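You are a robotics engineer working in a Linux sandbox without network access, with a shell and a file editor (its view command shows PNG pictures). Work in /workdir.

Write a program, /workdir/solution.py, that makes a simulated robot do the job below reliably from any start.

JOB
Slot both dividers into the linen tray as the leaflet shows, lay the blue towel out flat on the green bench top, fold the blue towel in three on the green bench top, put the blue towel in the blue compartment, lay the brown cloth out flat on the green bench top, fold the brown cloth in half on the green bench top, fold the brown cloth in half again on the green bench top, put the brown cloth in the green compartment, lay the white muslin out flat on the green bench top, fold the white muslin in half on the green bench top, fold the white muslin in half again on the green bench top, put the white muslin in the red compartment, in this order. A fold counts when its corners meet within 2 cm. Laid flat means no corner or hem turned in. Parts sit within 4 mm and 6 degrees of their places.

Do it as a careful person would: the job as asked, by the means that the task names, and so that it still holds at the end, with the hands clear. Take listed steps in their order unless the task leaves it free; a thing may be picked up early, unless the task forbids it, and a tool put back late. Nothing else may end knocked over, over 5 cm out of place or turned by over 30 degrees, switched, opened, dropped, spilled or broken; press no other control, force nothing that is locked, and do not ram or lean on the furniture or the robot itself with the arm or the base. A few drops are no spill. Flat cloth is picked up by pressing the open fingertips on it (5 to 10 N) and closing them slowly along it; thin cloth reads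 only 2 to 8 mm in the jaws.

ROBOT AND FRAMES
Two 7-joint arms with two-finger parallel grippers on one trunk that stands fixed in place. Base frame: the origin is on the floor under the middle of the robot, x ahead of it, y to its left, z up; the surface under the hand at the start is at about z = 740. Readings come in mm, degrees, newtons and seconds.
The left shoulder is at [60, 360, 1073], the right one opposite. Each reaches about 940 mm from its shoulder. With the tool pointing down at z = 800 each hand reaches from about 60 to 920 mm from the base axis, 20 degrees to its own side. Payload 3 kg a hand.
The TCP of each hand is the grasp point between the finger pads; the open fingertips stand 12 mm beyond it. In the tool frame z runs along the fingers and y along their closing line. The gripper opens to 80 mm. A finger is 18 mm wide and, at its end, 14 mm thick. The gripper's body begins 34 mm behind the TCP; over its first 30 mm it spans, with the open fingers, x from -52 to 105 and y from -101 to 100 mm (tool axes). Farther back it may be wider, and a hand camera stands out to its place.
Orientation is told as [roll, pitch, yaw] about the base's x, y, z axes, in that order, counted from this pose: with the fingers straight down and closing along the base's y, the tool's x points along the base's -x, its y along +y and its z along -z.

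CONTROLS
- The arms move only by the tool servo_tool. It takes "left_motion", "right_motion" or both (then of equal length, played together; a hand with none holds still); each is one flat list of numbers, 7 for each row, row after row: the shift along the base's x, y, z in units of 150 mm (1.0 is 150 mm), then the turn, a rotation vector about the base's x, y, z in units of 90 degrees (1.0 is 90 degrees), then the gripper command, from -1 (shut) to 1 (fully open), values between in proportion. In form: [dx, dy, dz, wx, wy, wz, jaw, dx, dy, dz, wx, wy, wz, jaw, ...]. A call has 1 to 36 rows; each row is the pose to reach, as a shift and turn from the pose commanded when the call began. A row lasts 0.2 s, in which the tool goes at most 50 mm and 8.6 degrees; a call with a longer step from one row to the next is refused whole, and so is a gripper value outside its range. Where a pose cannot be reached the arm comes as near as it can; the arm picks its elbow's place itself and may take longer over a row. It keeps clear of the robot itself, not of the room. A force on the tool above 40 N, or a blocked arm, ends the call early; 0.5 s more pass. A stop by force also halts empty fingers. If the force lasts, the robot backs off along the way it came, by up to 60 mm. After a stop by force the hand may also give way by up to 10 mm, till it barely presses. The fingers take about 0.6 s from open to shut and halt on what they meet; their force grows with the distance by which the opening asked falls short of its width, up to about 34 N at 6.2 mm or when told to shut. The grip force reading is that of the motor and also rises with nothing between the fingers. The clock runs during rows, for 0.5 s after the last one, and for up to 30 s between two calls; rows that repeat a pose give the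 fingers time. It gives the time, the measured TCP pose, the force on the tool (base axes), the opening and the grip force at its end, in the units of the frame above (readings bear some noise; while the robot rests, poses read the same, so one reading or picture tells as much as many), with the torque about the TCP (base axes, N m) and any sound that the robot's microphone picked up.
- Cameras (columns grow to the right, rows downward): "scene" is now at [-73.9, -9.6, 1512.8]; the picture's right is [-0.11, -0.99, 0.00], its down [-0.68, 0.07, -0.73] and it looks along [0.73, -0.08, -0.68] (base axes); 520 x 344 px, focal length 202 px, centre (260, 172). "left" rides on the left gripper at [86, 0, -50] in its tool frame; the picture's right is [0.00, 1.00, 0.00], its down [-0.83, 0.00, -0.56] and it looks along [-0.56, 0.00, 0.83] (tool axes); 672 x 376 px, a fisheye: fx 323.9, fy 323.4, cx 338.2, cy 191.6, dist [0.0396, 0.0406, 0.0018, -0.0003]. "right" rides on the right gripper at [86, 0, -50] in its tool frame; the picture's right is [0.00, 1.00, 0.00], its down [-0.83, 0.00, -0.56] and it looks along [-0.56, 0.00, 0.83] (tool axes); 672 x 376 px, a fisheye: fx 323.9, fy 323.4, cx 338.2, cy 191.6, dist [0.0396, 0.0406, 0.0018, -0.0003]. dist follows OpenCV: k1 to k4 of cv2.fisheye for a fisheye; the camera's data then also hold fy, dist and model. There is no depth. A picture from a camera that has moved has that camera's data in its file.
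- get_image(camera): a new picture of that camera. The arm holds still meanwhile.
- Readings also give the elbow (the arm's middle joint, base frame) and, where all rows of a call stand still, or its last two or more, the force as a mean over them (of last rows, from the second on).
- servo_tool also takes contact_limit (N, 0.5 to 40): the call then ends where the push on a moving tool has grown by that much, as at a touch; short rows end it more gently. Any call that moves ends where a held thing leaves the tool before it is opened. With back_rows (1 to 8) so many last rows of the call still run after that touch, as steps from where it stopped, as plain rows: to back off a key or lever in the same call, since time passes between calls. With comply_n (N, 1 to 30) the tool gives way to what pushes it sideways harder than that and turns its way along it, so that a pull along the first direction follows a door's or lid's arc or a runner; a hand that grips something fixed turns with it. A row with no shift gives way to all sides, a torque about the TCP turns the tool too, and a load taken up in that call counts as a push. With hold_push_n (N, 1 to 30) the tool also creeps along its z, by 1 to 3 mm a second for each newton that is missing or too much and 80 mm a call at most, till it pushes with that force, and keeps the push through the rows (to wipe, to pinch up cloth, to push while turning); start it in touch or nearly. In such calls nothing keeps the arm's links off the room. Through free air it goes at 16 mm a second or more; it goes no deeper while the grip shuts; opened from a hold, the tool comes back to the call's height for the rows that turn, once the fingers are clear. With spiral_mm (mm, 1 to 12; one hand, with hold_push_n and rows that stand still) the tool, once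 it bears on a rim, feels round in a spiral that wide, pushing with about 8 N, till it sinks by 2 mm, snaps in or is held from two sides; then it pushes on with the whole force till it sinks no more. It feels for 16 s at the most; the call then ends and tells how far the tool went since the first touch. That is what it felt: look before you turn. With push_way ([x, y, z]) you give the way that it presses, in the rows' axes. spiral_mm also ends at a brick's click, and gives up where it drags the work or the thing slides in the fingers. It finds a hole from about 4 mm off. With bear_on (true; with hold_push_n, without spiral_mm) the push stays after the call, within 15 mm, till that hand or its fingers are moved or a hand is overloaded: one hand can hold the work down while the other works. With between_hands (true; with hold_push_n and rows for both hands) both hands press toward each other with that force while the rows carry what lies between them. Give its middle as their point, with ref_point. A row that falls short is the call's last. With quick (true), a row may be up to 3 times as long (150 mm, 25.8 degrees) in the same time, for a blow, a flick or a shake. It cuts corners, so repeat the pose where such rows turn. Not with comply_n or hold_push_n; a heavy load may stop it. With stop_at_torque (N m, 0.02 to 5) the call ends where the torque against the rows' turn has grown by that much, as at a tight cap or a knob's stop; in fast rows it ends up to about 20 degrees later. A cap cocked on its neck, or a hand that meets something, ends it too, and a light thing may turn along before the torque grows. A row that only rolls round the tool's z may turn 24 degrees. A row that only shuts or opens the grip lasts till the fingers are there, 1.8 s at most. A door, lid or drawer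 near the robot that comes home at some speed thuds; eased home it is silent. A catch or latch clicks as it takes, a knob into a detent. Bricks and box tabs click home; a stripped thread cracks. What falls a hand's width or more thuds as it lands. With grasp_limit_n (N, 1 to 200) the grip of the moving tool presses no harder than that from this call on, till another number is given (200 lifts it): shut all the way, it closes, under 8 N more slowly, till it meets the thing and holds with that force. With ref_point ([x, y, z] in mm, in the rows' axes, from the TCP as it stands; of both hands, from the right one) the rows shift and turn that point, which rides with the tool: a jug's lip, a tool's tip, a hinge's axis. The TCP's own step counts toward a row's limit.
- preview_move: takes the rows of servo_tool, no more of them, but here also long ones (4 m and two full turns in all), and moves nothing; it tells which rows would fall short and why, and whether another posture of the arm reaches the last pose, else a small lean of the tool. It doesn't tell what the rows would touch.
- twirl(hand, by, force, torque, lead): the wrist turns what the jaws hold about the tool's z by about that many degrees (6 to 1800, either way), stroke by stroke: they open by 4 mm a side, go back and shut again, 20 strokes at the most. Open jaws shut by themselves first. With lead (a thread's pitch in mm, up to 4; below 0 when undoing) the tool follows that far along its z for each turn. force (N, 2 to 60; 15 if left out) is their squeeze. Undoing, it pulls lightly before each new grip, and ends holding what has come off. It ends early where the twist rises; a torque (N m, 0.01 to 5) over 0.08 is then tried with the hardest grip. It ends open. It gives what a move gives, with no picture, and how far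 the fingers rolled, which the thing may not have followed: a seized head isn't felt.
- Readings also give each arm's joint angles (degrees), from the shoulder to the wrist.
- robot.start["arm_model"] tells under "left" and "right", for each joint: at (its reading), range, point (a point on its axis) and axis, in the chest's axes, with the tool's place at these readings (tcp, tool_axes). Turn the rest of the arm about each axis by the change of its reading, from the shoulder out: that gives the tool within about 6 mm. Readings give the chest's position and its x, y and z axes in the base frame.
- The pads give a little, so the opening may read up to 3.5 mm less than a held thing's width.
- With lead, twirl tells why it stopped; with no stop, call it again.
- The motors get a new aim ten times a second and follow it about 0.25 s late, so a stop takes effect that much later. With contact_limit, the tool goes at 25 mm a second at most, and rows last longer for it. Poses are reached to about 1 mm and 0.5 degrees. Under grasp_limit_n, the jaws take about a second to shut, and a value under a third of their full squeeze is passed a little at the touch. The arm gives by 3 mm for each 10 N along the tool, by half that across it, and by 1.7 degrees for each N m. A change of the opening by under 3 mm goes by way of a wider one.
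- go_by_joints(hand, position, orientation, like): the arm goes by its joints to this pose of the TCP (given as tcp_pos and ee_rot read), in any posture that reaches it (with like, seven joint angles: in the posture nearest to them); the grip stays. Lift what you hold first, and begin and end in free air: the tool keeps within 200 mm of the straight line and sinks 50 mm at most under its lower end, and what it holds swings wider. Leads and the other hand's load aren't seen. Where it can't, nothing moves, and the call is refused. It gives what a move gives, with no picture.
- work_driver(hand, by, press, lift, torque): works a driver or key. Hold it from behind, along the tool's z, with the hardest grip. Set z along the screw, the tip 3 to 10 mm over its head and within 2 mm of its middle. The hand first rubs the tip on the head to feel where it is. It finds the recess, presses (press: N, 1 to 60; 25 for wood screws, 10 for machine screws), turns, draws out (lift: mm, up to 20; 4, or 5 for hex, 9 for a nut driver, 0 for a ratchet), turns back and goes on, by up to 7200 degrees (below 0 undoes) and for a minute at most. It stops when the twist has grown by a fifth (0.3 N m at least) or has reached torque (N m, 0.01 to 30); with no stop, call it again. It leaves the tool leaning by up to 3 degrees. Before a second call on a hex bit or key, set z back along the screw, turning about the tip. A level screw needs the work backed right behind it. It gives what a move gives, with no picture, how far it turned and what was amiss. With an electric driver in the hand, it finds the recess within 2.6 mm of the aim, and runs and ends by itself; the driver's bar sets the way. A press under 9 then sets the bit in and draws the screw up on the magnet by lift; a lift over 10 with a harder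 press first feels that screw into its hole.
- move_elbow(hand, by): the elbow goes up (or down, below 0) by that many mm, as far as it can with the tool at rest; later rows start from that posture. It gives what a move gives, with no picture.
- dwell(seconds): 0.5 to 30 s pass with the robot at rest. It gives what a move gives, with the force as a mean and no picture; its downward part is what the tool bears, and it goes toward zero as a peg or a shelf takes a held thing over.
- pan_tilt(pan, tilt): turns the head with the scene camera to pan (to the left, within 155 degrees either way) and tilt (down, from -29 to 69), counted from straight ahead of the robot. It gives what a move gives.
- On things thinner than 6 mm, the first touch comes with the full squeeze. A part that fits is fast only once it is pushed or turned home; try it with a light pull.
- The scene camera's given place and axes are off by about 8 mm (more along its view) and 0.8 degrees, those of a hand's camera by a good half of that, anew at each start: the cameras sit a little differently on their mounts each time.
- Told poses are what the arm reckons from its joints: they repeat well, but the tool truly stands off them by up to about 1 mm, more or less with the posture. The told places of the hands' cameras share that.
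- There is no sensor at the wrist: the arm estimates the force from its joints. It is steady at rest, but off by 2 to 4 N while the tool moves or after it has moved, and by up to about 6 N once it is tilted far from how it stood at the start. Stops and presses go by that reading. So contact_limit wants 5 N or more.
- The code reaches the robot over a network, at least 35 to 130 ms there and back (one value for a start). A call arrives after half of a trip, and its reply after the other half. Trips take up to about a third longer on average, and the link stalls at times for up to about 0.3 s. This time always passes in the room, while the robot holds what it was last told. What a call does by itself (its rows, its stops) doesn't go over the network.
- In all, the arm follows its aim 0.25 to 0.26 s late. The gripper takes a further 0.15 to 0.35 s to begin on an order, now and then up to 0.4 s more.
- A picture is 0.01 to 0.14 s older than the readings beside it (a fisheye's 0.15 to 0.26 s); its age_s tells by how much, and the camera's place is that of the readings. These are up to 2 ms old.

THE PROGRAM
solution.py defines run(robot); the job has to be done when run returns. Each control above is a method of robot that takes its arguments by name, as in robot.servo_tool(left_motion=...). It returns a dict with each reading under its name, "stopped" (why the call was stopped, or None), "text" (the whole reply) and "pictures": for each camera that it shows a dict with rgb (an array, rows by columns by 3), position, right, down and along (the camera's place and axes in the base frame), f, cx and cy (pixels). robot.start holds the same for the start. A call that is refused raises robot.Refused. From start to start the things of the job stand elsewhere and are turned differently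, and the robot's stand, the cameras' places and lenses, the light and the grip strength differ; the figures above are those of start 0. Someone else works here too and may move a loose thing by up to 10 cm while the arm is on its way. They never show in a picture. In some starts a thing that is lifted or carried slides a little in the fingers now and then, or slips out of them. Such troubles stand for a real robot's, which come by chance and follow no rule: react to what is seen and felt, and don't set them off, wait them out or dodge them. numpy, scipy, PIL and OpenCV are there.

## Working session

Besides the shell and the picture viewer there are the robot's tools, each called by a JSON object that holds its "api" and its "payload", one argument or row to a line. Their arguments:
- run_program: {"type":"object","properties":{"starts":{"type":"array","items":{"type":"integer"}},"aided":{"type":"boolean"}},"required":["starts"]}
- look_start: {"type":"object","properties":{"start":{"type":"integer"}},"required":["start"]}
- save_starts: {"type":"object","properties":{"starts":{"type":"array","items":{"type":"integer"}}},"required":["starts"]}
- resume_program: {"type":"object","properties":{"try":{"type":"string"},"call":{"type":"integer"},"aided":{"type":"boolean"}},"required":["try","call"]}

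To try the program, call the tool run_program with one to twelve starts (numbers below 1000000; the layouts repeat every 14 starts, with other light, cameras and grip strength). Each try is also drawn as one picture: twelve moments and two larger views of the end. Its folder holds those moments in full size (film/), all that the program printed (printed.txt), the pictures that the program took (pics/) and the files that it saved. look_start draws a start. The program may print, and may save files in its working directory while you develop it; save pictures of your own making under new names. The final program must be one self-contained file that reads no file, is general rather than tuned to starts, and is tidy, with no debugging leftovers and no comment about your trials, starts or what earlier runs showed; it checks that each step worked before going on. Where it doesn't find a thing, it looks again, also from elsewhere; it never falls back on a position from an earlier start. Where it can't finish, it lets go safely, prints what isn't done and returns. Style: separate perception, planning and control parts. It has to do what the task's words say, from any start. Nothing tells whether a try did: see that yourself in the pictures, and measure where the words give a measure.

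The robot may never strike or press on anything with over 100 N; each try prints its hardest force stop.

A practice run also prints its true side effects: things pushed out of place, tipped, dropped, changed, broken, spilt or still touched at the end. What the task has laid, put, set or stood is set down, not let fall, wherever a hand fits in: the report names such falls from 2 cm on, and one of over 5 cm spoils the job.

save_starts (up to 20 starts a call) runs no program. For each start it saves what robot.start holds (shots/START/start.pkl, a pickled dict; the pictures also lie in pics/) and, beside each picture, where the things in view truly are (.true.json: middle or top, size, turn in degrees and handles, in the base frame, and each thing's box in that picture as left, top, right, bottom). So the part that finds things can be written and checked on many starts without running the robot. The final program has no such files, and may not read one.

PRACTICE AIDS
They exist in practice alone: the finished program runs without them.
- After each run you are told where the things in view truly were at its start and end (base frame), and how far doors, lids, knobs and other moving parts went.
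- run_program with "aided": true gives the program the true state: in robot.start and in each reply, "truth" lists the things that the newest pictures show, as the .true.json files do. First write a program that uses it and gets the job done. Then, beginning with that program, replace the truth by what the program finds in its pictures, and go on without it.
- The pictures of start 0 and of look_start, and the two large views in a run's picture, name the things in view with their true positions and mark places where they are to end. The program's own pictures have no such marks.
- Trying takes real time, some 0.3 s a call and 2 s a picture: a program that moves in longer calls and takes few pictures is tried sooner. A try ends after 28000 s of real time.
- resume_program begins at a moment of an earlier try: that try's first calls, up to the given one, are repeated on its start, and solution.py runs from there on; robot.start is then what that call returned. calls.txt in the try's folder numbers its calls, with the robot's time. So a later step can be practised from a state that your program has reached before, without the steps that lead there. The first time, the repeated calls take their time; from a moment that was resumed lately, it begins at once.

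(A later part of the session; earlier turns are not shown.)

```bash
cd /workdir; ls -la . dev runs | head -150
```

```text
.:
total 108
drwxr-xr-x  9 agent agent  4096 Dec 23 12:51 .
drwxr-xr-x 22 root  root   4096 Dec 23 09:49 ..
drwxr-xr-x  2 agent agent  4096 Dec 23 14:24 __pycache__
drwxr-xr-x  2 agent agent  4096 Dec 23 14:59 dev
drwxr-xr-x  2 agent agent  4096 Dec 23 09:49 pics
drwxr-xr-x 58 agent agent  4096 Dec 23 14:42 runs
drwxr-xr-x 16 agent agent  4096 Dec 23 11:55 shots
-rw-r--r--  1 agent agent 67839 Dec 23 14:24 solution.py
drwxr-xr-x  3 agent agent  4096 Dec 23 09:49 start0
drwxr-xr-x  2 agent agent  4096 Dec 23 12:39 v

dev:
total 172
drwxr-xr-x 2 agent agent 4096 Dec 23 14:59 .
drwxr-xr-x 9 agent agent 4096 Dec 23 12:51 ..
-rw-r--r-- 1 agent agent 4419 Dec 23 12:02 base0.py
-rwxr-xr-x 1 agent agent  367 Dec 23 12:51 build.sh
-rw-r--r-- 1 agent agent 1210 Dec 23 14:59 ds.py
-rw-r--r-- 1 agent agent 2547 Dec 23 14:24 e_a.py
-rw-r--r-- 1 agent agent 4922 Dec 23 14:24 e_cal.py
-rw-r--r-- 1 agent agent  252 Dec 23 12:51 e_div.py
-rw-r--r-- 1 agent agent 6530 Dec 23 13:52 e_lib.py
-rw-r--r-- 1 agent agent 4066 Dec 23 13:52 e_sq.py
-rw-r--r-- 1 agent agent 2126 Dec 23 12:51 harness.py
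-rwxr-xr-x 1 agent agent  206 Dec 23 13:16 lg.sh
-rw-r--r-- 1 agent agent 1249 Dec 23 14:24 mkcal.py
-rw-r--r-- 1 agent agent  566 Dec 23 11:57 mont.py
-rw-r--r-- 1 agent agent  677 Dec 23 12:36 off.py
-rw-r--r-- 1 agent agent 2282 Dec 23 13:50 p0_head.py
-rw-r--r-- 1 agent agent 1798 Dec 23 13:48 p1_geom.py
-rw-r--r-- 1 agent agent 8752 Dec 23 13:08 p2a_view.py
-rw-r--r-- 1 agent agent 7993 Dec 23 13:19 p2b_tray.py
-rw-r--r-- 1 agent agent 5874 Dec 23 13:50 p2c_cloth.py
-rw-r--r-- 1 agent agent 5862 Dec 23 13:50 p3a_pose.py
-rw-r--r-- 1 agent agent 6392 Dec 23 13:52 p3b_cloth.py
-rw-r--r-- 1 agent agent 6209 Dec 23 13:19 p4a_arms.py
-rw-r--r-- 1 agent agent 6552 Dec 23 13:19 p5a_job.py
-rw-r--r-- 1 agent agent 1081 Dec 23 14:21 seq.py
-rw-r--r-- 1 agent agent 1448 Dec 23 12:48 t_cal.py
-rw-r--r-- 1 agent agent 1522 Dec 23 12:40 t_cal2.py
-rw-r--r-- 1 agent agent  477 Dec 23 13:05 t_cal3.py
-rw-r--r-- 1 agent agent 1196 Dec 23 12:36 t_col.py
-rw-r--r-- 1 agent agent 1211 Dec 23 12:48 t_div.py
-rw-r--r-- 1 agent agent  708 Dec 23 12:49 t_div2.py
-rw-r--r-- 1 agent agent 1677 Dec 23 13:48 t_seg.py

runs:
total 232
drwxr-xr-x 58 agent agent 4096 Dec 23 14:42 .
drwxr-xr-x  9 agent agent 4096 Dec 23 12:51 ..
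drwxr-xr-x  4 agent agent 4096 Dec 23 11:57 002_start0
drwxr-xr-x  4 agent agent 4096 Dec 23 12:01 003_start0
drwxr-xr-x  4 agent agent 4096 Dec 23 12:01 003_start3
drwxr-xr-x  4 agent agent 4096 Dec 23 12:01 003_start6
drwxr-xr-x  4 agent agent 4096 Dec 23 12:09 004_start0
drwxr-xr-x  4 agent agent 4096 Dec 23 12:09 004_start3
drwxr-xr-x  4 agent agent 4096 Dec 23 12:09 004_start6
drwxr-xr-x  4 agent agent 4096 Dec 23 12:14 005_start0
drwxr-xr-x  4 agent agent 4096 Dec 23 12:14 005_start1
drwxr-xr-x  4 agent agent 4096 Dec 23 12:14 005_start2
drwxr-xr-x  4 agent agent 4096 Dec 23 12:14 005_start3
drwxr-xr-x  4 agent agent 4096 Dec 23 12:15 005_start4
drwxr-xr-x  4 agent agent 4096 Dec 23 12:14 005_start5
drwxr-xr-x  4 agent agent 4096 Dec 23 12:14 005_start6
drwxr-xr-x  4 agent agent 4096 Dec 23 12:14 005_start7
drwxr-xr-x  4 agent agent 4096 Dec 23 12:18 006_start2
drwxr-xr-x  4 agent agent 4096 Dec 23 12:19 006_start7
drwxr-xr-x  4 agent agent 4096 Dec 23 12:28 007_start1
drwxr-xr-x  4 agent agent 4096 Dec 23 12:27 007_start3
drwxr-xr-x  4 agent agent 4096 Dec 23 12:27 007_start5
drwxr-xr-x  4 agent agent 4096 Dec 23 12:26 007_start7
drwxr-xr-x  4 agent agent 4096 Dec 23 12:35 008_start0
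drwxr-xr-x  4 agent agent 4096 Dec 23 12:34 008_start1
drwxr-xr-x  4 agent agent 4096 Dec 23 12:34 008_start12
drwxr-xr-x  4 agent agent 4096 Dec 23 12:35 008_start13
drwxr-xr-x  4 agent agent 4096 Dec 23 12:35 008_start3
drwxr-xr-x  4 agent agent 4096 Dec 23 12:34 008_start8
drwxr-xr-x  4 agent agent 4096 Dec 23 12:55 009_start0
drwxr-xr-x  4 agent agent 4096 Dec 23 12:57 009_start1
drwxr-xr-x  4 agent agent 4096 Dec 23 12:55 009_start12
drwxr-xr-x  4 agent agent 4096 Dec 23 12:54 009_start13
drwxr-xr-x  4 agent agent 4096 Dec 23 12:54 009_start5
drwxr-xr-x  4 agent agent 4096 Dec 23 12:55 009_start8
drwxr-xr-x  4 agent agent 4096 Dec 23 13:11 010_start1
drwxr-xr-x  4 agent agent 4096 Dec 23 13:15 010_start13
drwxr-xr-x  4 agent agent 4096 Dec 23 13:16 010_start3
drwxr-xr-x  4 agent agent 4096 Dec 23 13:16 010_start5
drwxr-xr-x  4 agent agent 4096 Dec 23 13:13 010_start8
drwxr-xr-x  4 agent agent 4096 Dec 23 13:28 011_start10
drwxr-xr-x  4 agent agent 4096 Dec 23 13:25 011_start2
drwxr-xr-x  4 agent agent 4096 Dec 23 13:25 011_start4
drwxr-xr-x  4 agent agent 4096 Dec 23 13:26 011_start9
drwxr-xr-x  4 agent agent 4096 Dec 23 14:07 012_start0
drwxr-xr-x  4 agent agent 4096 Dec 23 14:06 012_start1
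drwxr-xr-x  4 agent agent 4096 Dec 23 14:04 012_start10
drwxr-xr-x  4 agent agent 4096 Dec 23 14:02 012_start11
drwxr-xr-x  4 agent agent 4096 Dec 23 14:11 012_start2
drwxr-xr-x  4 agent agent 4096 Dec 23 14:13 012_start3
drwxr-xr-x  4 agent agent 4096 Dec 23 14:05 012_start4
drwxr-xr-x  4 agent agent 4096 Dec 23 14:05 012_start5
drwxr-xr-x  4 agent agent 4096 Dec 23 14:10 012_start6
drwxr-xr-x  4 agent agent 4096 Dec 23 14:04 012_start7
drwxr-xr-x  4 agent agent 4096 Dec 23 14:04 012_start8
drwxr-xr-x  4 agent agent 4096 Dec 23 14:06 012_start9
drwxr-xr-x  4 agent agent 4096 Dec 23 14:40 013_start8
drwxr-xr-x  4 agent agent 4096 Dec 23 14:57 014_start7
```

```bash
cd /workdir/dev; wc -l p*.py e_*.py harness.py; cat build.sh; cat p0_head.py p1_geom.py
```

```text
   64 p0_head.py
   64 p1_geom.py
  194 p2a_view.py
  171 p2b_tray.py
  117 p2c_cloth.py
  142 p3a_pose.py
  149 p3b_cloth.py
  136 p4a_arms.py
  140 p5a_job.py
   46 e_a.py
   11 e_cal.py
    7 e_div.py
  111 e_lib.py
   58 e_sq.py
   39 harness.py
 1449 total
#!/bin/bash
# build.sh EXPERIMENT.py  -> development build;  build.sh final -> clean file
cd /workdir/dev
if [ "$1" = final ]; then cat p[0-9]*.py | grep -v '# DEV$' > ../solution.py
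else (cat p[0-9]*.py | sed 's/^def run(robot)/def main(robot)/'; cat harness.py; cat "$@" </dev/null) > ../solution.py; fi
python3 -m py_compile ../solution.py && wc -l ../solution.py
"""Fit the dividers into the linen tray, then spread, fold and stow three cloths.

Lengths are in mm, angles in degrees, forces in N; places are in the robot's base frame.
The file has four parts: geometry, perception, planning and control. The job follows them.
"""
import itertools
from dataclasses import dataclass, replace

import cv2
import numpy as np
from scipy import ndimage
from scipy.optimize import least_squares
from scipy.spatial.transform import Rotation

# The robot
HANDS = ("left", "right")
SIDE = {"left": 1.0, "right": -1.0}
SHOULDER = {"left": np.array([60.0, 360.0, 1073.0]), "right": np.array([60.0, -360.0, 1073.0])}
WRIST_REACH, WRIST_BEHIND_TCP, WRIST_ASIDE = 715.0, 207.0, 88.0
WRIST_TURN = (-203.0, 113.0)
FINGERTIP, FULLY_OPEN = 12.0, 80.0
GRIPPER_UNDERSIDE = [(x, y, -34.0) for x, half in ((-52, 60), (0, 101), (105, 60)) for y in (-half, half)]
CAMERA_IN_TOOL, CAMERA_SQUINT = np.array([86.0, 0.0, -50.0]), 34.0

# The bench, the tray and its dividers
BENCH_Z, BENCH_WIDTH = 740.0, 1176.0
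TRAY_HALF, TRAY_INNER_HALF = 186.0, 178.0
TRAY_FLOOR_Z, TRAY_RIM_Z = BENCH_Z + 6.0, BENCH_Z + 40.0
PATCH_NEAR, PATCH_FAR = 12.0, 171.0
COMPARTMENT_MIDDLE = 91.5
DIVIDER_THICKNESS, DIVIDER_HEIGHT = 10.0, 42.0


@dataclass(frozen=True)
class Divider:
    """A divider, its place in the tray's frame, and where along it the fingers may hold it."""
    name: str
    length: float
    place: tuple
    turn: float
    holds: tuple


DIVIDERS = (Divider("long divider", 354.0, (0.0, 0.0), 0.0, (28.0, -28.0)),
            Divider("short divider", 171.0, (0.0, COMPARTMENT_MIDDLE), 90.0, (0, 25, -25, 45, -45)))


@dataclass(frozen=True)
class Cloth:
    """A cloth, its size, the layers that each fold makes, and its place in the tray's frame."""
    name: str
    colour: str
    size: tuple
    folds: tuple
    compartment: str
    place: tuple


CLOTHS = (Cloth("blue towel", "blue", (400.0, 300.0), (3,), "blue", (0.0, -COMPARTMENT_MIDDLE)),
          Cloth("brown cloth", "brown", (265.0, 265.0), (2, 2), "green",
                (COMPARTMENT_MIDDLE, COMPARTMENT_MIDDLE)),
          Cloth("white muslin", "white", (265.0, 265.0), (2, 2), "red",
                (-COMPARTMENT_MIDDLE, COMPARTMENT_MIDDLE)))
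CLOTH_COLOURS = tuple(cloth.colour for cloth in CLOTHS)


# ----------------------------------------------------------------------------------------------
# Geometry
# ----------------------------------------------------------------------------------------------

UP = np.array([0.0, 0.0, 1.0])
FINGERS_DOWN = np.diag([-1.0, 1.0, -1.0])


def unit(v):
    v = np.asarray(v, float)
    return v / max(np.linalg.norm(v), 1e-9)


def heading(degrees):
    return np.array([np.cos(np.radians(degrees)), np.sin(np.radians(degrees))])


def bearing(v):
    return float(np.degrees(np.arctan2(v[1], v[0])))


def left_of(v):
    return np.array([-v[1], v[0]])


def wrap(angle, period=360.0):
    return (angle + period / 2) % period - period / 2


def dist(a, b):
    return float(np.linalg.norm(np.asarray(a, float) - np.asarray(b, float)))


def at_height(xy, z):
    xy = np.asarray(xy, float)
    return np.concatenate([xy[..., :2], np.full(xy.shape[:-1] + (1,), z)], axis=-1)


def rotation(vector_degrees):
    return Rotation.from_rotvec(np.asarray(vector_degrees, float), degrees=True).as_matrix()


def fit_line(points):
    """The middle of the points, and their direction from the first toward the last."""
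    middle = points.mean(axis=0)
    direction = np.linalg.svd(points - middle, full_matrices=False)[2][0]
    return middle, direction if direction @ (points[-1] - points[0]) >= 0 else -direction


@dataclass
class Frame:
    """A place and a turn in the plane of the bench."""
    origin: np.ndarray
    yaw: float

    def world(self, local):
        local, x = np.asarray(local, float), heading(self.yaw)
        return self.origin + local[..., :1] * x + local[..., 1:2] * left_of(x)

    def local(self, world):
        x = heading(self.yaw)
        return (np.asarray(world, float)[..., :2] - self.origin) @ np.array([x, left_of(x)]).T
```

```bash
cd /workdir/dev; cat p2a_view.py p2b_tray.py p2c_cloth.py
```

```text
# ----------------------------------------------------------------------------------------------
# Perception
# ----------------------------------------------------------------------------------------------

# Colours as log(red/green), log(blue/green), counted from the green of the bench top.
TINT = {"bench": (0.0, 0.0), "wood": (0.40, -0.34), "red patch": (0.92, -0.05),
        "green patch": (-0.26, -0.28), "blue patch": (-0.21, 0.45),
        "blue": (-0.17, 0.41), "brown": (0.43, -0.33), "white": (0.17, 0.04)}


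class Camera:
    """What has been learnt of a camera: the errors of its told pose, and its colour cast.

    `mount` holds a shift and a turn in the camera's axes, then the arm's tilt about x and y.
    """
    MOUNT_SPREAD = (4.0, 4.0, 4.0, 0.45, 0.45, 0.45, 0.3, 0.3)

    def __init__(self):
        self.mount = np.zeros(8)
        self.bench_chroma = np.zeros(2)

    def learn_cast(self, view):
        self.bench_chroma = np.zeros(2)
        rgb, shown = view.sample(Grid(550, 1000, -450, 450, 4.0).points(BENCH_Z))
        tints, commonest = view.tint(rgb[shown]), np.array([-0.19, -0.10])
        for radius in (0.2, 0.12, 0.08, 0.06):
            near = np.linalg.norm(tints - commonest, axis=1) < radius
            if near.sum() > 50:
                commonest = np.median(tints[near], axis=0)
        self.bench_chroma = commonest


class View:
    """One picture, and the mapping between it and the room."""

    def __init__(self, picture, camera, opening=None):
        self.picture, self.camera = picture, camera
        self.told_axes = Rotation.from_matrix(
            np.array([picture[k] for k in ("right", "down", "along")], float).T).as_matrix()
        self.rgb = np.asarray(picture["rgb"], np.float32)
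        self.free = self._outside_fingers(opening)

    @property
    def position(self):
        return self.picture["position"] + self.told_axes @ self.camera.mount[:3]

    def _pixels(self, in_camera):
        p = self.picture
        radius = np.maximum(np.hypot(in_camera[..., 0], in_camera[..., 1]), 1e-9)
        angle = np.minimum(np.arctan2(radius, in_camera[..., 2]), 1.5)
        if p.get("model") == "fisheye":
            bent = angle * np.polyval(list(p["dist"])[::-1] + [1.0], angle ** 2)
        else:
            bent = np.tan(angle)
        focal = np.array([p["f"], p.get("fy", p["f"])])
        return in_camera[..., :2] * (bent / radius)[..., None] * focal + [p["cx"], p["cy"]]

    def project(self, points):
        mount = self.camera.mount
        axes = rotation([*mount[6:], 0.0]) @ self.told_axes @ rotation(mount[3:6])
        return self._pixels((points - self.position) @ axes) - 0.5

    def slid_to(self, points, z):
        """Where the lines of sight through these points cross a height."""
        rays = points - self.position
        return self.position + rays * (z - self.position[2]) / rays[..., 2:]

    def _outside_fingers(self, opening):
        free = np.ones(self.rgb.shape[:2], np.uint8)
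        if opening is not None:
            camera_axes = np.array([[0, 1, 0], [-0.83, 0, -0.56], [-0.56, 0, 0.83]]).T
            for side in (-1, 1):
                box = [(x, side * (opening / 2 + y), z) for x in (-16, 16)
                       for y, z in ((-8, 16), (22, 16), (42, -36), (-8, -36))]
                outline = self._pixels((np.array(box) - CAMERA_IN_TOOL) @ camera_axes)
                cv2.fillConvexPoly(free, cv2.convexHull(outline.astype(np.int32)), 0)
        free[[0, -1], :] = free[:, [0, -1]] = 0
        return free

    def sample(self, points):
        """Colours at a 2-D array of points in the room, and which of them the picture shows."""
        x, y = np.moveaxis(self.project(points).astype(np.float32), -1, 0)
        return (cv2.remap(self.rgb, x, y, cv2.INTER_LINEAR),
                cv2.remap(self.free, x, y, cv2.INTER_NEAREST) > 0)

    def tint(self, rgb):
        """Colour ratios, which are much the same in light and in shade."""
        log = np.log(rgb + 4.0)
        return log[..., ::2] - log[..., 1:2] - self.camera.bench_chroma

    def coloured(self, points, name, tolerance):
        rgb, shown = self.sample(points)
        tints = self.tint(cv2.blur(rgb, (3, 3)))
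        return shown & (np.linalg.norm(tints - TINT[name], axis=-1) < tolerance)


class Grid:
    """A level raster: rows run along x, columns along y."""

    def __init__(self, x0, x1, y0, y1, step):
        self.first, self.step = np.array([x0, y0], float), step
        self.xy = np.stack(np.meshgrid(np.arange(x0, x1, step), np.arange(y0, y1, step),
                                       indexing="ij"), axis=-1).astype(float)

    @classmethod
    def around(cls, xy, half, step):
        return cls(xy[0] - half, xy[0] + half, xy[1] - half, xy[1] + half, step)

    def points(self, z):
        return at_height(self.xy, z)

    def at(self, raster, xy):
        cell = np.moveaxis((np.asarray(xy) - self.first) / self.step, -1, 0)
        return ndimage.map_coordinates(raster.astype(np.float32), cell, order=1)


def blobs(mask, least=1):
    """The connected parts of a mask, largest first."""
    count, labels, stats, _ = cv2.connectedComponentsWithStats(mask.astype(np.uint8))
    order = 1 + np.argsort(-stats[1:count, cv2.CC_STAT_AREA])
    return [labels == i for i in order if stats[i, cv2.CC_STAT_AREA] >= least]


def opened(mask, size):
    disc = cv2.getStructuringElement(cv2.MORPH_ELLIPSE, (size, size))
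    return cv2.morphologyEx(mask.astype(np.uint8), cv2.MORPH_OPEN, disc) > 0


def find_edges(view, points, outward, inside, outside, search):
    """Look along `outward` from each point for the step between two colours.

    Gives which points have such a step, and the pixels of those steps.
    """
    pixel = np.median(np.linalg.norm(points - view.position, axis=1)) / view.picture["f"]
    offsets = np.arange(-search - 3 * pixel, search + 3 * pixel, pixel / 4)
    lines = points[:, None] + offsets[:, None] * outward[:, None]
    rgb, shown = view.sample(lines)
    change = np.subtract(TINT[outside], TINT[inside])
    share = (view.tint(rgb) - TINT[inside]) @ change / (change @ change)
    slope = ndimage.gaussian_filter1d(np.clip(share, -0.2, 1.2), 4, axis=1, order=1)
    rows = np.arange(len(points))
    peak = 10 + np.argmax(slope[:, 10:-10], axis=1)
    before, after = rgb[rows, peak - 10], rgb[rows, peak + 10]
    found = (shown[rows, peak - 10] & shown[rows, peak + 10]
             & (np.linalg.norm(view.tint(before) - TINT[inside], axis=1) < 0.22)
             & (np.linalg.norm(view.tint(after) - TINT[outside], axis=1) < 0.35))
    across = rgb[rows[:, None], peak[:, None] + np.arange(-10, 11)] - before[:, None]
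    step = after - before
    mixed = np.einsum("nkc,nc->nk", across, step) / (np.sum(step ** 2, axis=1)[:, None] + 1e-6)
    where = offsets[peak] + (0.5 - mixed).sum(axis=1) * pixel / 4
    found &= np.abs(where - offsets[peak]) < 1.5 * pixel
    return found, view.project(points + where[:, None] * outward)[found]


def along_edges(edges, spacing):
    """Points on (start, end) edges with their normals, which point to the edge's right."""
    points, normals = [], []
    for start, end in np.asarray(edges, float):
        count = max(int(dist(start, end) / spacing), 2)
        points += list(start + np.linspace(0.06, 0.94, count)[:, None] * (end - start))
        normals += [-left_of(unit(end - start))] * count
    return np.array(points), np.array(normals)


def box_edges(x0, x1, y0, y1):
    corners = [(x0, y0), (x1, y0), (x1, y1), (x0, y1)]
    return list(zip(corners, corners[1:] + corners[:1]))


class EdgeMatch:
    """Points of a model's edges, paired with the edges that one view shows."""

    def __init__(self, view, frame, z, local, normals, inside, outside, search):
        self.view, self.z, self.local, self.pixels, self.normals = view, z, local[:0], None, None
        if len(local) == 0:
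            return
        points = at_height(frame.world(local), z)
        outward = at_height(frame.world(normals) - frame.origin, 0.0)
        found, self.pixels = find_edges(view, points, outward, inside, outside, search)
        tangent = view.project(points + np.cross(UP, outward)) - view.project(points)
        tangent = tangent[found] / np.linalg.norm(tangent[found], axis=1, keepdims=True)
        self.local, self.normals = local[found], tangent[:, ::-1] * [1, -1]

    def errors(self, frame):
        if len(self.local) == 0:
            return np.zeros(0)
        pixels = self.view.project(at_height(frame.world(self.local), self.z))
        return np.sum((pixels - self.pixels) * self.normals, axis=1)


def robust_fit(errors, start, scale):
    return least_squares(errors, start, loss="cauchy", f_scale=scale, max_nfev=25).x


# The tray's frame: x runs from the red compartment to the green one, the blue one lies at -y.
PATCHES = {"red patch": (-PATCH_FAR, -PATCH_NEAR, PATCH_NEAR, PATCH_FAR),
           "green patch": (PATCH_NEAR, PATCH_FAR, PATCH_NEAR, PATCH_FAR),
           "blue patch": (-PATCH_FAR, PATCH_FAR, -PATCH_FAR, -PATCH_NEAR)}


def spot_tray(view):
    """The tray's rough frame from two neighbouring floor patches, or None."""
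    grid = Grid(400, 1200, -1000, 700, 4.0)
    points = grid.points(TRAY_FLOOR_Z)
    middles = {}
    for name, (x0, x1, y0, y1) in PATCHES.items():
        least = 0.4 * (x1 - x0) * (y1 - y0) / grid.step ** 2
        parts = blobs(opened(view.coloured(points, name, 0.2), 3), least)
        middles[name] = [grid.xy[part].mean(axis=0) for part in parts]
    for other, direction in (("green patch", 0.0), ("blue patch", -63.4)):
        apart = COMPARTMENT_MIDDLE * (2.0 if other == "green patch" else np.sqrt(5.0))
        for red, middle in itertools.product(middles["red patch"], middles[other]):
            if abs(dist(red, middle) - apart) < 30:
                turned = Frame(red, bearing(middle - red) - direction)
                return Frame(turned.world([COMPARTMENT_MIDDLE, -COMPARTMENT_MIDDLE]), turned.yaw)
    return None


def match_tray(view, tray, search):
    eye = tray.local(view.position)
    wall_share = (TRAY_RIM_Z - TRAY_FLOOR_Z) / (view.position[2] - TRAY_FLOOR_Z)
    matches = []
    for name, box in PATCHES.items():
        local, normals = along_edges(box_edges(*box), 9.0)
        beyond = local + 2.0 * normals
        clear = np.abs(beyond + wall_share * (eye - beyond)).max(axis=1) < TRAY_INNER_HALF
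        matches.append(EdgeMatch(view, tray, TRAY_FLOOR_Z, local[clear], normals[clear],
                                 name, "wood", search))
    return matches


def spot_bench(view):
    """The frame at the near left corner of the green top, x pointing away; or None."""
    grid = Grid(350, 950, -500, 900, 3.0)
    parts = blobs(opened(view.coloured(grid.points(BENCH_Z), "bench", 0.085), 3), 4000)
    if not parts:
        return None
    green = grid.xy[parts[0]]

    def corner(yaw):
        turned = Frame(np.zeros(2), yaw)
        local = turned.local(green)
        near, left = np.percentile(local[:, 0], 0.2), np.percentile(local[:, 1], 99.9)
        return np.sum(local[:, 0] < near + 15), Frame(turned.world([near, left]), yaw)

    return max(map(corner, np.arange(-20, 20.1, 0.5)), key=lambda c: c[0])[1]


def match_bench(view, bench, search):
    local, normals = along_edges([((0, 0), (0, -1100)), ((550, 0), (0, 0))], 12.0)
    near = np.linalg.norm(bench.world(local) - view.position[:2], axis=1) < 550
    return [EdgeMatch(view, bench, BENCH_Z, local[near], normals[near], "bench", "wood", search)]


def calibrate(views, cameras, tray, bench):
    """Fit the cameras' mounts, the tray and the bench to the edges in many views.

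    The mounts are written into `cameras`. Also gives the median error in pixels.
    """
    mount_spread = np.tile(Camera.MOUNT_SPREAD, len(cameras))

    def unpack(p):
        for camera, mount in zip(cameras, np.split(p[6:], len(cameras))):
            camera.mount = mount
        return Frame(p[0:2], p[2]), Frame(p[3:5], p[5])

    def errors(p):
        tray, bench = unpack(p)
        return np.concatenate([m.errors(tray) for m in on_tray]
                              + [m.errors(bench) for m in on_bench] + [0.3 * p[6:] / mount_spread])

    p = np.concatenate([tray.origin, [tray.yaw], bench.origin, [bench.yaw]]
                       + [camera.mount for camera in cameras])
    for search in (20.0, 8.0, 3.0):
        tray, bench = unpack(p)
        on_tray = [m for view in views for m in match_tray(view, tray, search)]
        on_bench = [m for view in views for m in match_bench(view, bench, search)]
        p = robust_fit(errors, p, search / 8)
    return (*unpack(p), float(np.median(np.abs(errors(p)))))


def fit_frame(frame, match, least):
    """Refine a frame by the edges that `match(frame, search)` finds; None if too few agree."""
    for search in (14.0, 14.0, 6.0, 2.5):
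        matches, start = match(frame, search), np.append(frame.origin, frame.yaw)

        def errors(p):
            return np.concatenate([m.errors(Frame(p[:2], p[2])) for m in matches]
                                  + [0.2 * (p - start)])

        p = robust_fit(errors, start, search / 6)
        frame = Frame(p[:2], p[2])
    return frame if np.sum(np.abs(errors(p)) < 1.2) >= least else None


def find_tray(view):
    rough = spot_tray(view)
    return rough and fit_frame(rough, lambda frame, search: match_tray(view, frame, search), 60)


def spot_divider(views, divider, tray, bench):
    """The rough frame of a divider that stands on the bench, x along it; or None."""
    grid = Grid(500, 1100, -900, 600, 3.0)
    points = grid.points(BENCH_Z + DIVIDER_HEIGHT / 2)
    on_bench = bench.local(grid.xy)
    wood = (on_bench[..., 0] > 4) & (on_bench[..., 1] < -4) & (on_bench[..., 1] > 4 - BENCH_WIDTH)
    seen = np.zeros_like(wood)
    for view in views:
        shown = view.sample(points)[1]
        for z in (BENCH_Z, TRAY_RIM_Z):
            shown &= np.abs(tray.local(view.slid_to(points, z))).max(axis=-1) > TRAY_HALF + 4
        wood &= view.coloured(points, "wood", 0.25) | ~shown
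        seen |= shown
    wood &= seen
    half, best = divider.length / 2, (0.6, None)
    offsets = Grid.around((0, 0), 3 * (half // 3 + 14) + 1.5, 3.0).xy + 1.5
    for yaw in np.arange(-90, 90, 2.0):
        along, across = np.abs(np.moveaxis(Frame(np.zeros(2), yaw).local(offsets), -1, 0))
        core = (along < half) & (across < 3.5)
        flanks = (along < half) & (np.abs(across - 27) < 4)
        ends = (np.abs(along - half - 26) < 10) & (across < 5)
        kernel = core / core.sum() - flanks / flanks.sum() - ends / ends.sum()
        score = cv2.filter2D(wood.astype(np.float32), -1, kernel, borderType=cv2.BORDER_CONSTANT)
        if score.max() > best[0]:
            best = score.max(), Frame(grid.xy[score > score.max() - 0.005].mean(axis=0), yaw)
    return best[1]


def match_divider(view, divider, frame, search):
    """Match the outline of a standing divider: of each face the lower edge if it is in sight."""
    half, thin = divider.length / 2, DIVIDER_THICKNESS / 2
    eye, matches = frame.local(view.position), []
    for edge in box_edges(-half, half, -thin, thin):
        is_end = dist(*edge) <= DIVIDER_THICKNESS
        local, normals = along_edges([edge], 1.0 if is_end else 6.0)
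        keep = np.abs(local[:, 1]) < 3 if is_end else np.abs(local[:, 0]) > 16
        z = BENCH_Z if (eye - local[0]) @ normals[0] > 0 else BENCH_Z + DIVIDER_HEIGHT
        matches.append(EdgeMatch(view, frame, z, local[keep], normals[keep], "wood", "bench", search))
    return matches


def find_divider(view, divider, tray, bench):
    """The exact frame of a standing divider, from a view from above it; or None."""
    rough = spot_divider([view], divider, tray, bench)
    frame = rough and fit_frame(rough, lambda f, search: match_divider(view, divider, f, search),
                                divider.length / 8)
    if frame and any(len(end.local) >= 3 for end in match_divider(view, divider, frame, 2.5)[1::2]):
        return frame
    return None


def sits_in_slots(view, divider, tray):
    """Whether the divider's top edge stands where it should, seen from the red compartment's side."""
    frame = Frame(tray.world(divider.place), tray.yaw + divider.turn)
    beyond = "green patch" if divider.turn else "blue patch"
    for side in (-1, 1):
        local = np.stack([side * np.linspace(0.15, 0.33, 10) * divider.length,
                          np.full(10, -DIVIDER_THICKNESS / 2)], axis=1)
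        match = EdgeMatch(view, frame, TRAY_FLOOR_Z + DIVIDER_HEIGHT, local,
                          np.tile([0.0, -1.0], (10, 1)), "wood", beyond, 7.0)
        if len(match.local) < 6:
            return False
    return True


@dataclass(eq=False)
class Tip:
    """A place where a cloth's outline juts out. It may be a corner, or the end of a fold."""
    xy: np.ndarray
    index: int
    inward: np.ndarray
    angle: float
    bluntness: float
    runs: tuple
    mottle: float
    parallax: float
    chance: float = 0.0


def colour_share(view, points, colour):
    """How fully each point shows the cloth's colour rather than the bench's or another cloth's."""
    rgb, shown = view.sample(points)
    rgb = cv2.GaussianBlur(rgb, (0, 0), 0.7)
    tints, own = view.tint(rgb), np.array(TINT[colour])
    share = np.clip(tints @ own / (own @ own), 0.0, 1.0)
    rivals = np.min([np.linalg.norm(tints - TINT[other], axis=-1) * (1.6 if other == "white" else 1.0)
                     for other in CLOTH_COLOURS if other != colour], axis=0)
    mine = np.linalg.norm(tints - share[..., None] * own, axis=-1)
    share[rivals < mine * (1.6 if colour == "white" else 1.0)] = 0.0
    return share, shown, rgb.sum(axis=-1)


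class Outline:
    """What a cloth covers of a level surface, as far as all views agree on it."""
    STEP = 2.0

    def __init__(self, grid, mask, shares, brightness):
        self.grid, self.mask, self.shares, self.brightness = grid, mask, shares, brightness
        self.area = mask.sum() * grid.step ** 2
        self.middle = grid.xy[mask].mean(axis=0)
        self.depth = ndimage.distance_transform_edt(mask) * grid.step
        self.rim = self._trace_rim()

    @classmethod
    def find(cls, views, colour, grid, allowed, z=BENCH_Z + 1):
        shares, shown, brightness = zip(*(colour_share(v, grid.points(z), colour) for v in views))
        shares = [np.where(seen, share, 1.0) for share, seen in zip(shares, shown)]
        covered = (np.min(shares, axis=0) > 0.45) & np.any(shown, axis=0) & allowed
        cores = blobs(opened(covered, 7), 3000 / grid.step ** 2)
        if not cores:
            return None
        mask = ndimage.binary_dilation(cores[0], iterations=8, mask=opened(covered, 2) | cores[0])
        mask = ndimage.binary_fill_holes(mask)
        middle = at_height(grid.xy[mask].mean(axis=0), z)
        nearest = np.argmin([dist(view.position, middle) for view in views])
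        return cls(grid, mask, shares, brightness[nearest])

    def _trace_rim(self):
        """Evenly spaced points round the cloth, anticlockwise."""
        fine = cv2.resize(self.mask.astype(np.float32), None, fx=3, fy=3, interpolation=cv2.INTER_LINEAR)
        contours = cv2.findContours((fine > 0.4).astype(np.uint8), cv2.RETR_EXTERNAL,
                                    cv2.CHAIN_APPROX_NONE)[0]
        cells = max(contours, key=len)[:, 0, ::-1].astype(float)
        points = self.grid.first + ndimage.gaussian_filter1d(cells - 1, 2.5, axis=0,
                                                             mode="wrap") * self.grid.step / 3
        closed = np.vstack([points, points[:1]])
        along = np.append(0.0, np.cumsum(np.linalg.norm(np.diff(closed, axis=0), axis=1)))
        steps = np.arange(0.0, along[-1] - self.STEP / 2, self.STEP)
        return np.stack([np.interp(steps, along, closed[:, k]) for k in (0, 1)], axis=1)

    def stretch(self, index, first, last):
        """The rim's points from `first` to `last` mm on from a point of it."""
        way = 1 if last >= first else -1
        offsets = np.arange(round(first / self.STEP), round(last / self.STEP) + way, way)
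        return self.rim[(index + offsets) % len(self.rim)]

    def straight_run(self, index, way, tolerance=2.5):
        """How far the rim runs straight on from a point."""
        length = 16.0
        while length < 420:
            points = self.stretch(index, 6 * way, (length + 6) * way)
            if np.abs((points - points[0]) @ left_of(unit(points[-1] - points[0]))).max() > tolerance:
                break
            length += 6
        return length

    def tips(self):
        ahead, behind = (np.roll(self.rim, k, axis=0) - self.rim for k in (-9, 9))
        turn = 180 - np.degrees(np.arctan2(ahead[:, 0] * behind[:, 1] - ahead[:, 1] * behind[:, 0],
                                           np.sum(ahead * behind, axis=1))) % 360
        peaks = (turn == ndimage.maximum_filter1d(turn, 19, mode="wrap")) & (turn > 28)
        return [self._tip(index) for index in np.flatnonzero(peaks)]

    def _tip(self, index):
        (a, u), (b, v) = (fit_line(self.stretch(index, 6 * way, 30 * way)) for way in (1, -1))
        inward = unit(left_of(u) - left_of(v)) if u @ v < 0 else unit(u + v)
        xy = self.rim[index]
        bluntness = (abs((xy - a) @ left_of(u)) + abs((xy - b) @ left_of(v))) / 2
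        near = np.linalg.norm(self.grid.xy - xy, axis=-1) < 45
        inside = self.brightness[near & (self.depth > 4.5)]
        mottle = inside.std() / inside.mean() if len(inside) > 5 else 1.0
        disputed = near & (np.ptp(self.shares, axis=0) > 0.5)
        return Tip(xy, index, inward, float(np.degrees(np.arccos(np.clip(u @ v, -1, 1)))), bluntness,
                   (self.straight_run(index, 1), self.straight_run(index, -1)), mottle,
                   disputed.sum() * self.grid.step ** 2 / 90)

    def box(self):
        """The smallest rectangle round the cloth: its frame, x along the longer side, and its size."""
        middle, size, turn = cv2.minAreaRect(self.rim.astype(np.float32))
        turn += 90.0 if size[1] > size[0] else 0.0
        return Frame(np.array(middle), wrap(turn, 180.0)), np.array(sorted(size, reverse=True))


def find_cloth(views, colour, tray, bench):
    """The outline of a cloth that lies on the bench, or None."""
    grid = Grid(500, 1080, -500, 560, 2.0)
    on_bench = bench.local(grid.xy)
    allowed = ((on_bench[..., 0] > 2) & (on_bench[..., 1] < -2)
               & (np.abs(tray.local(grid.xy)).max(axis=-1) > TRAY_HALF + 4))
    return Outline.find(views, colour, grid, allowed)
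```

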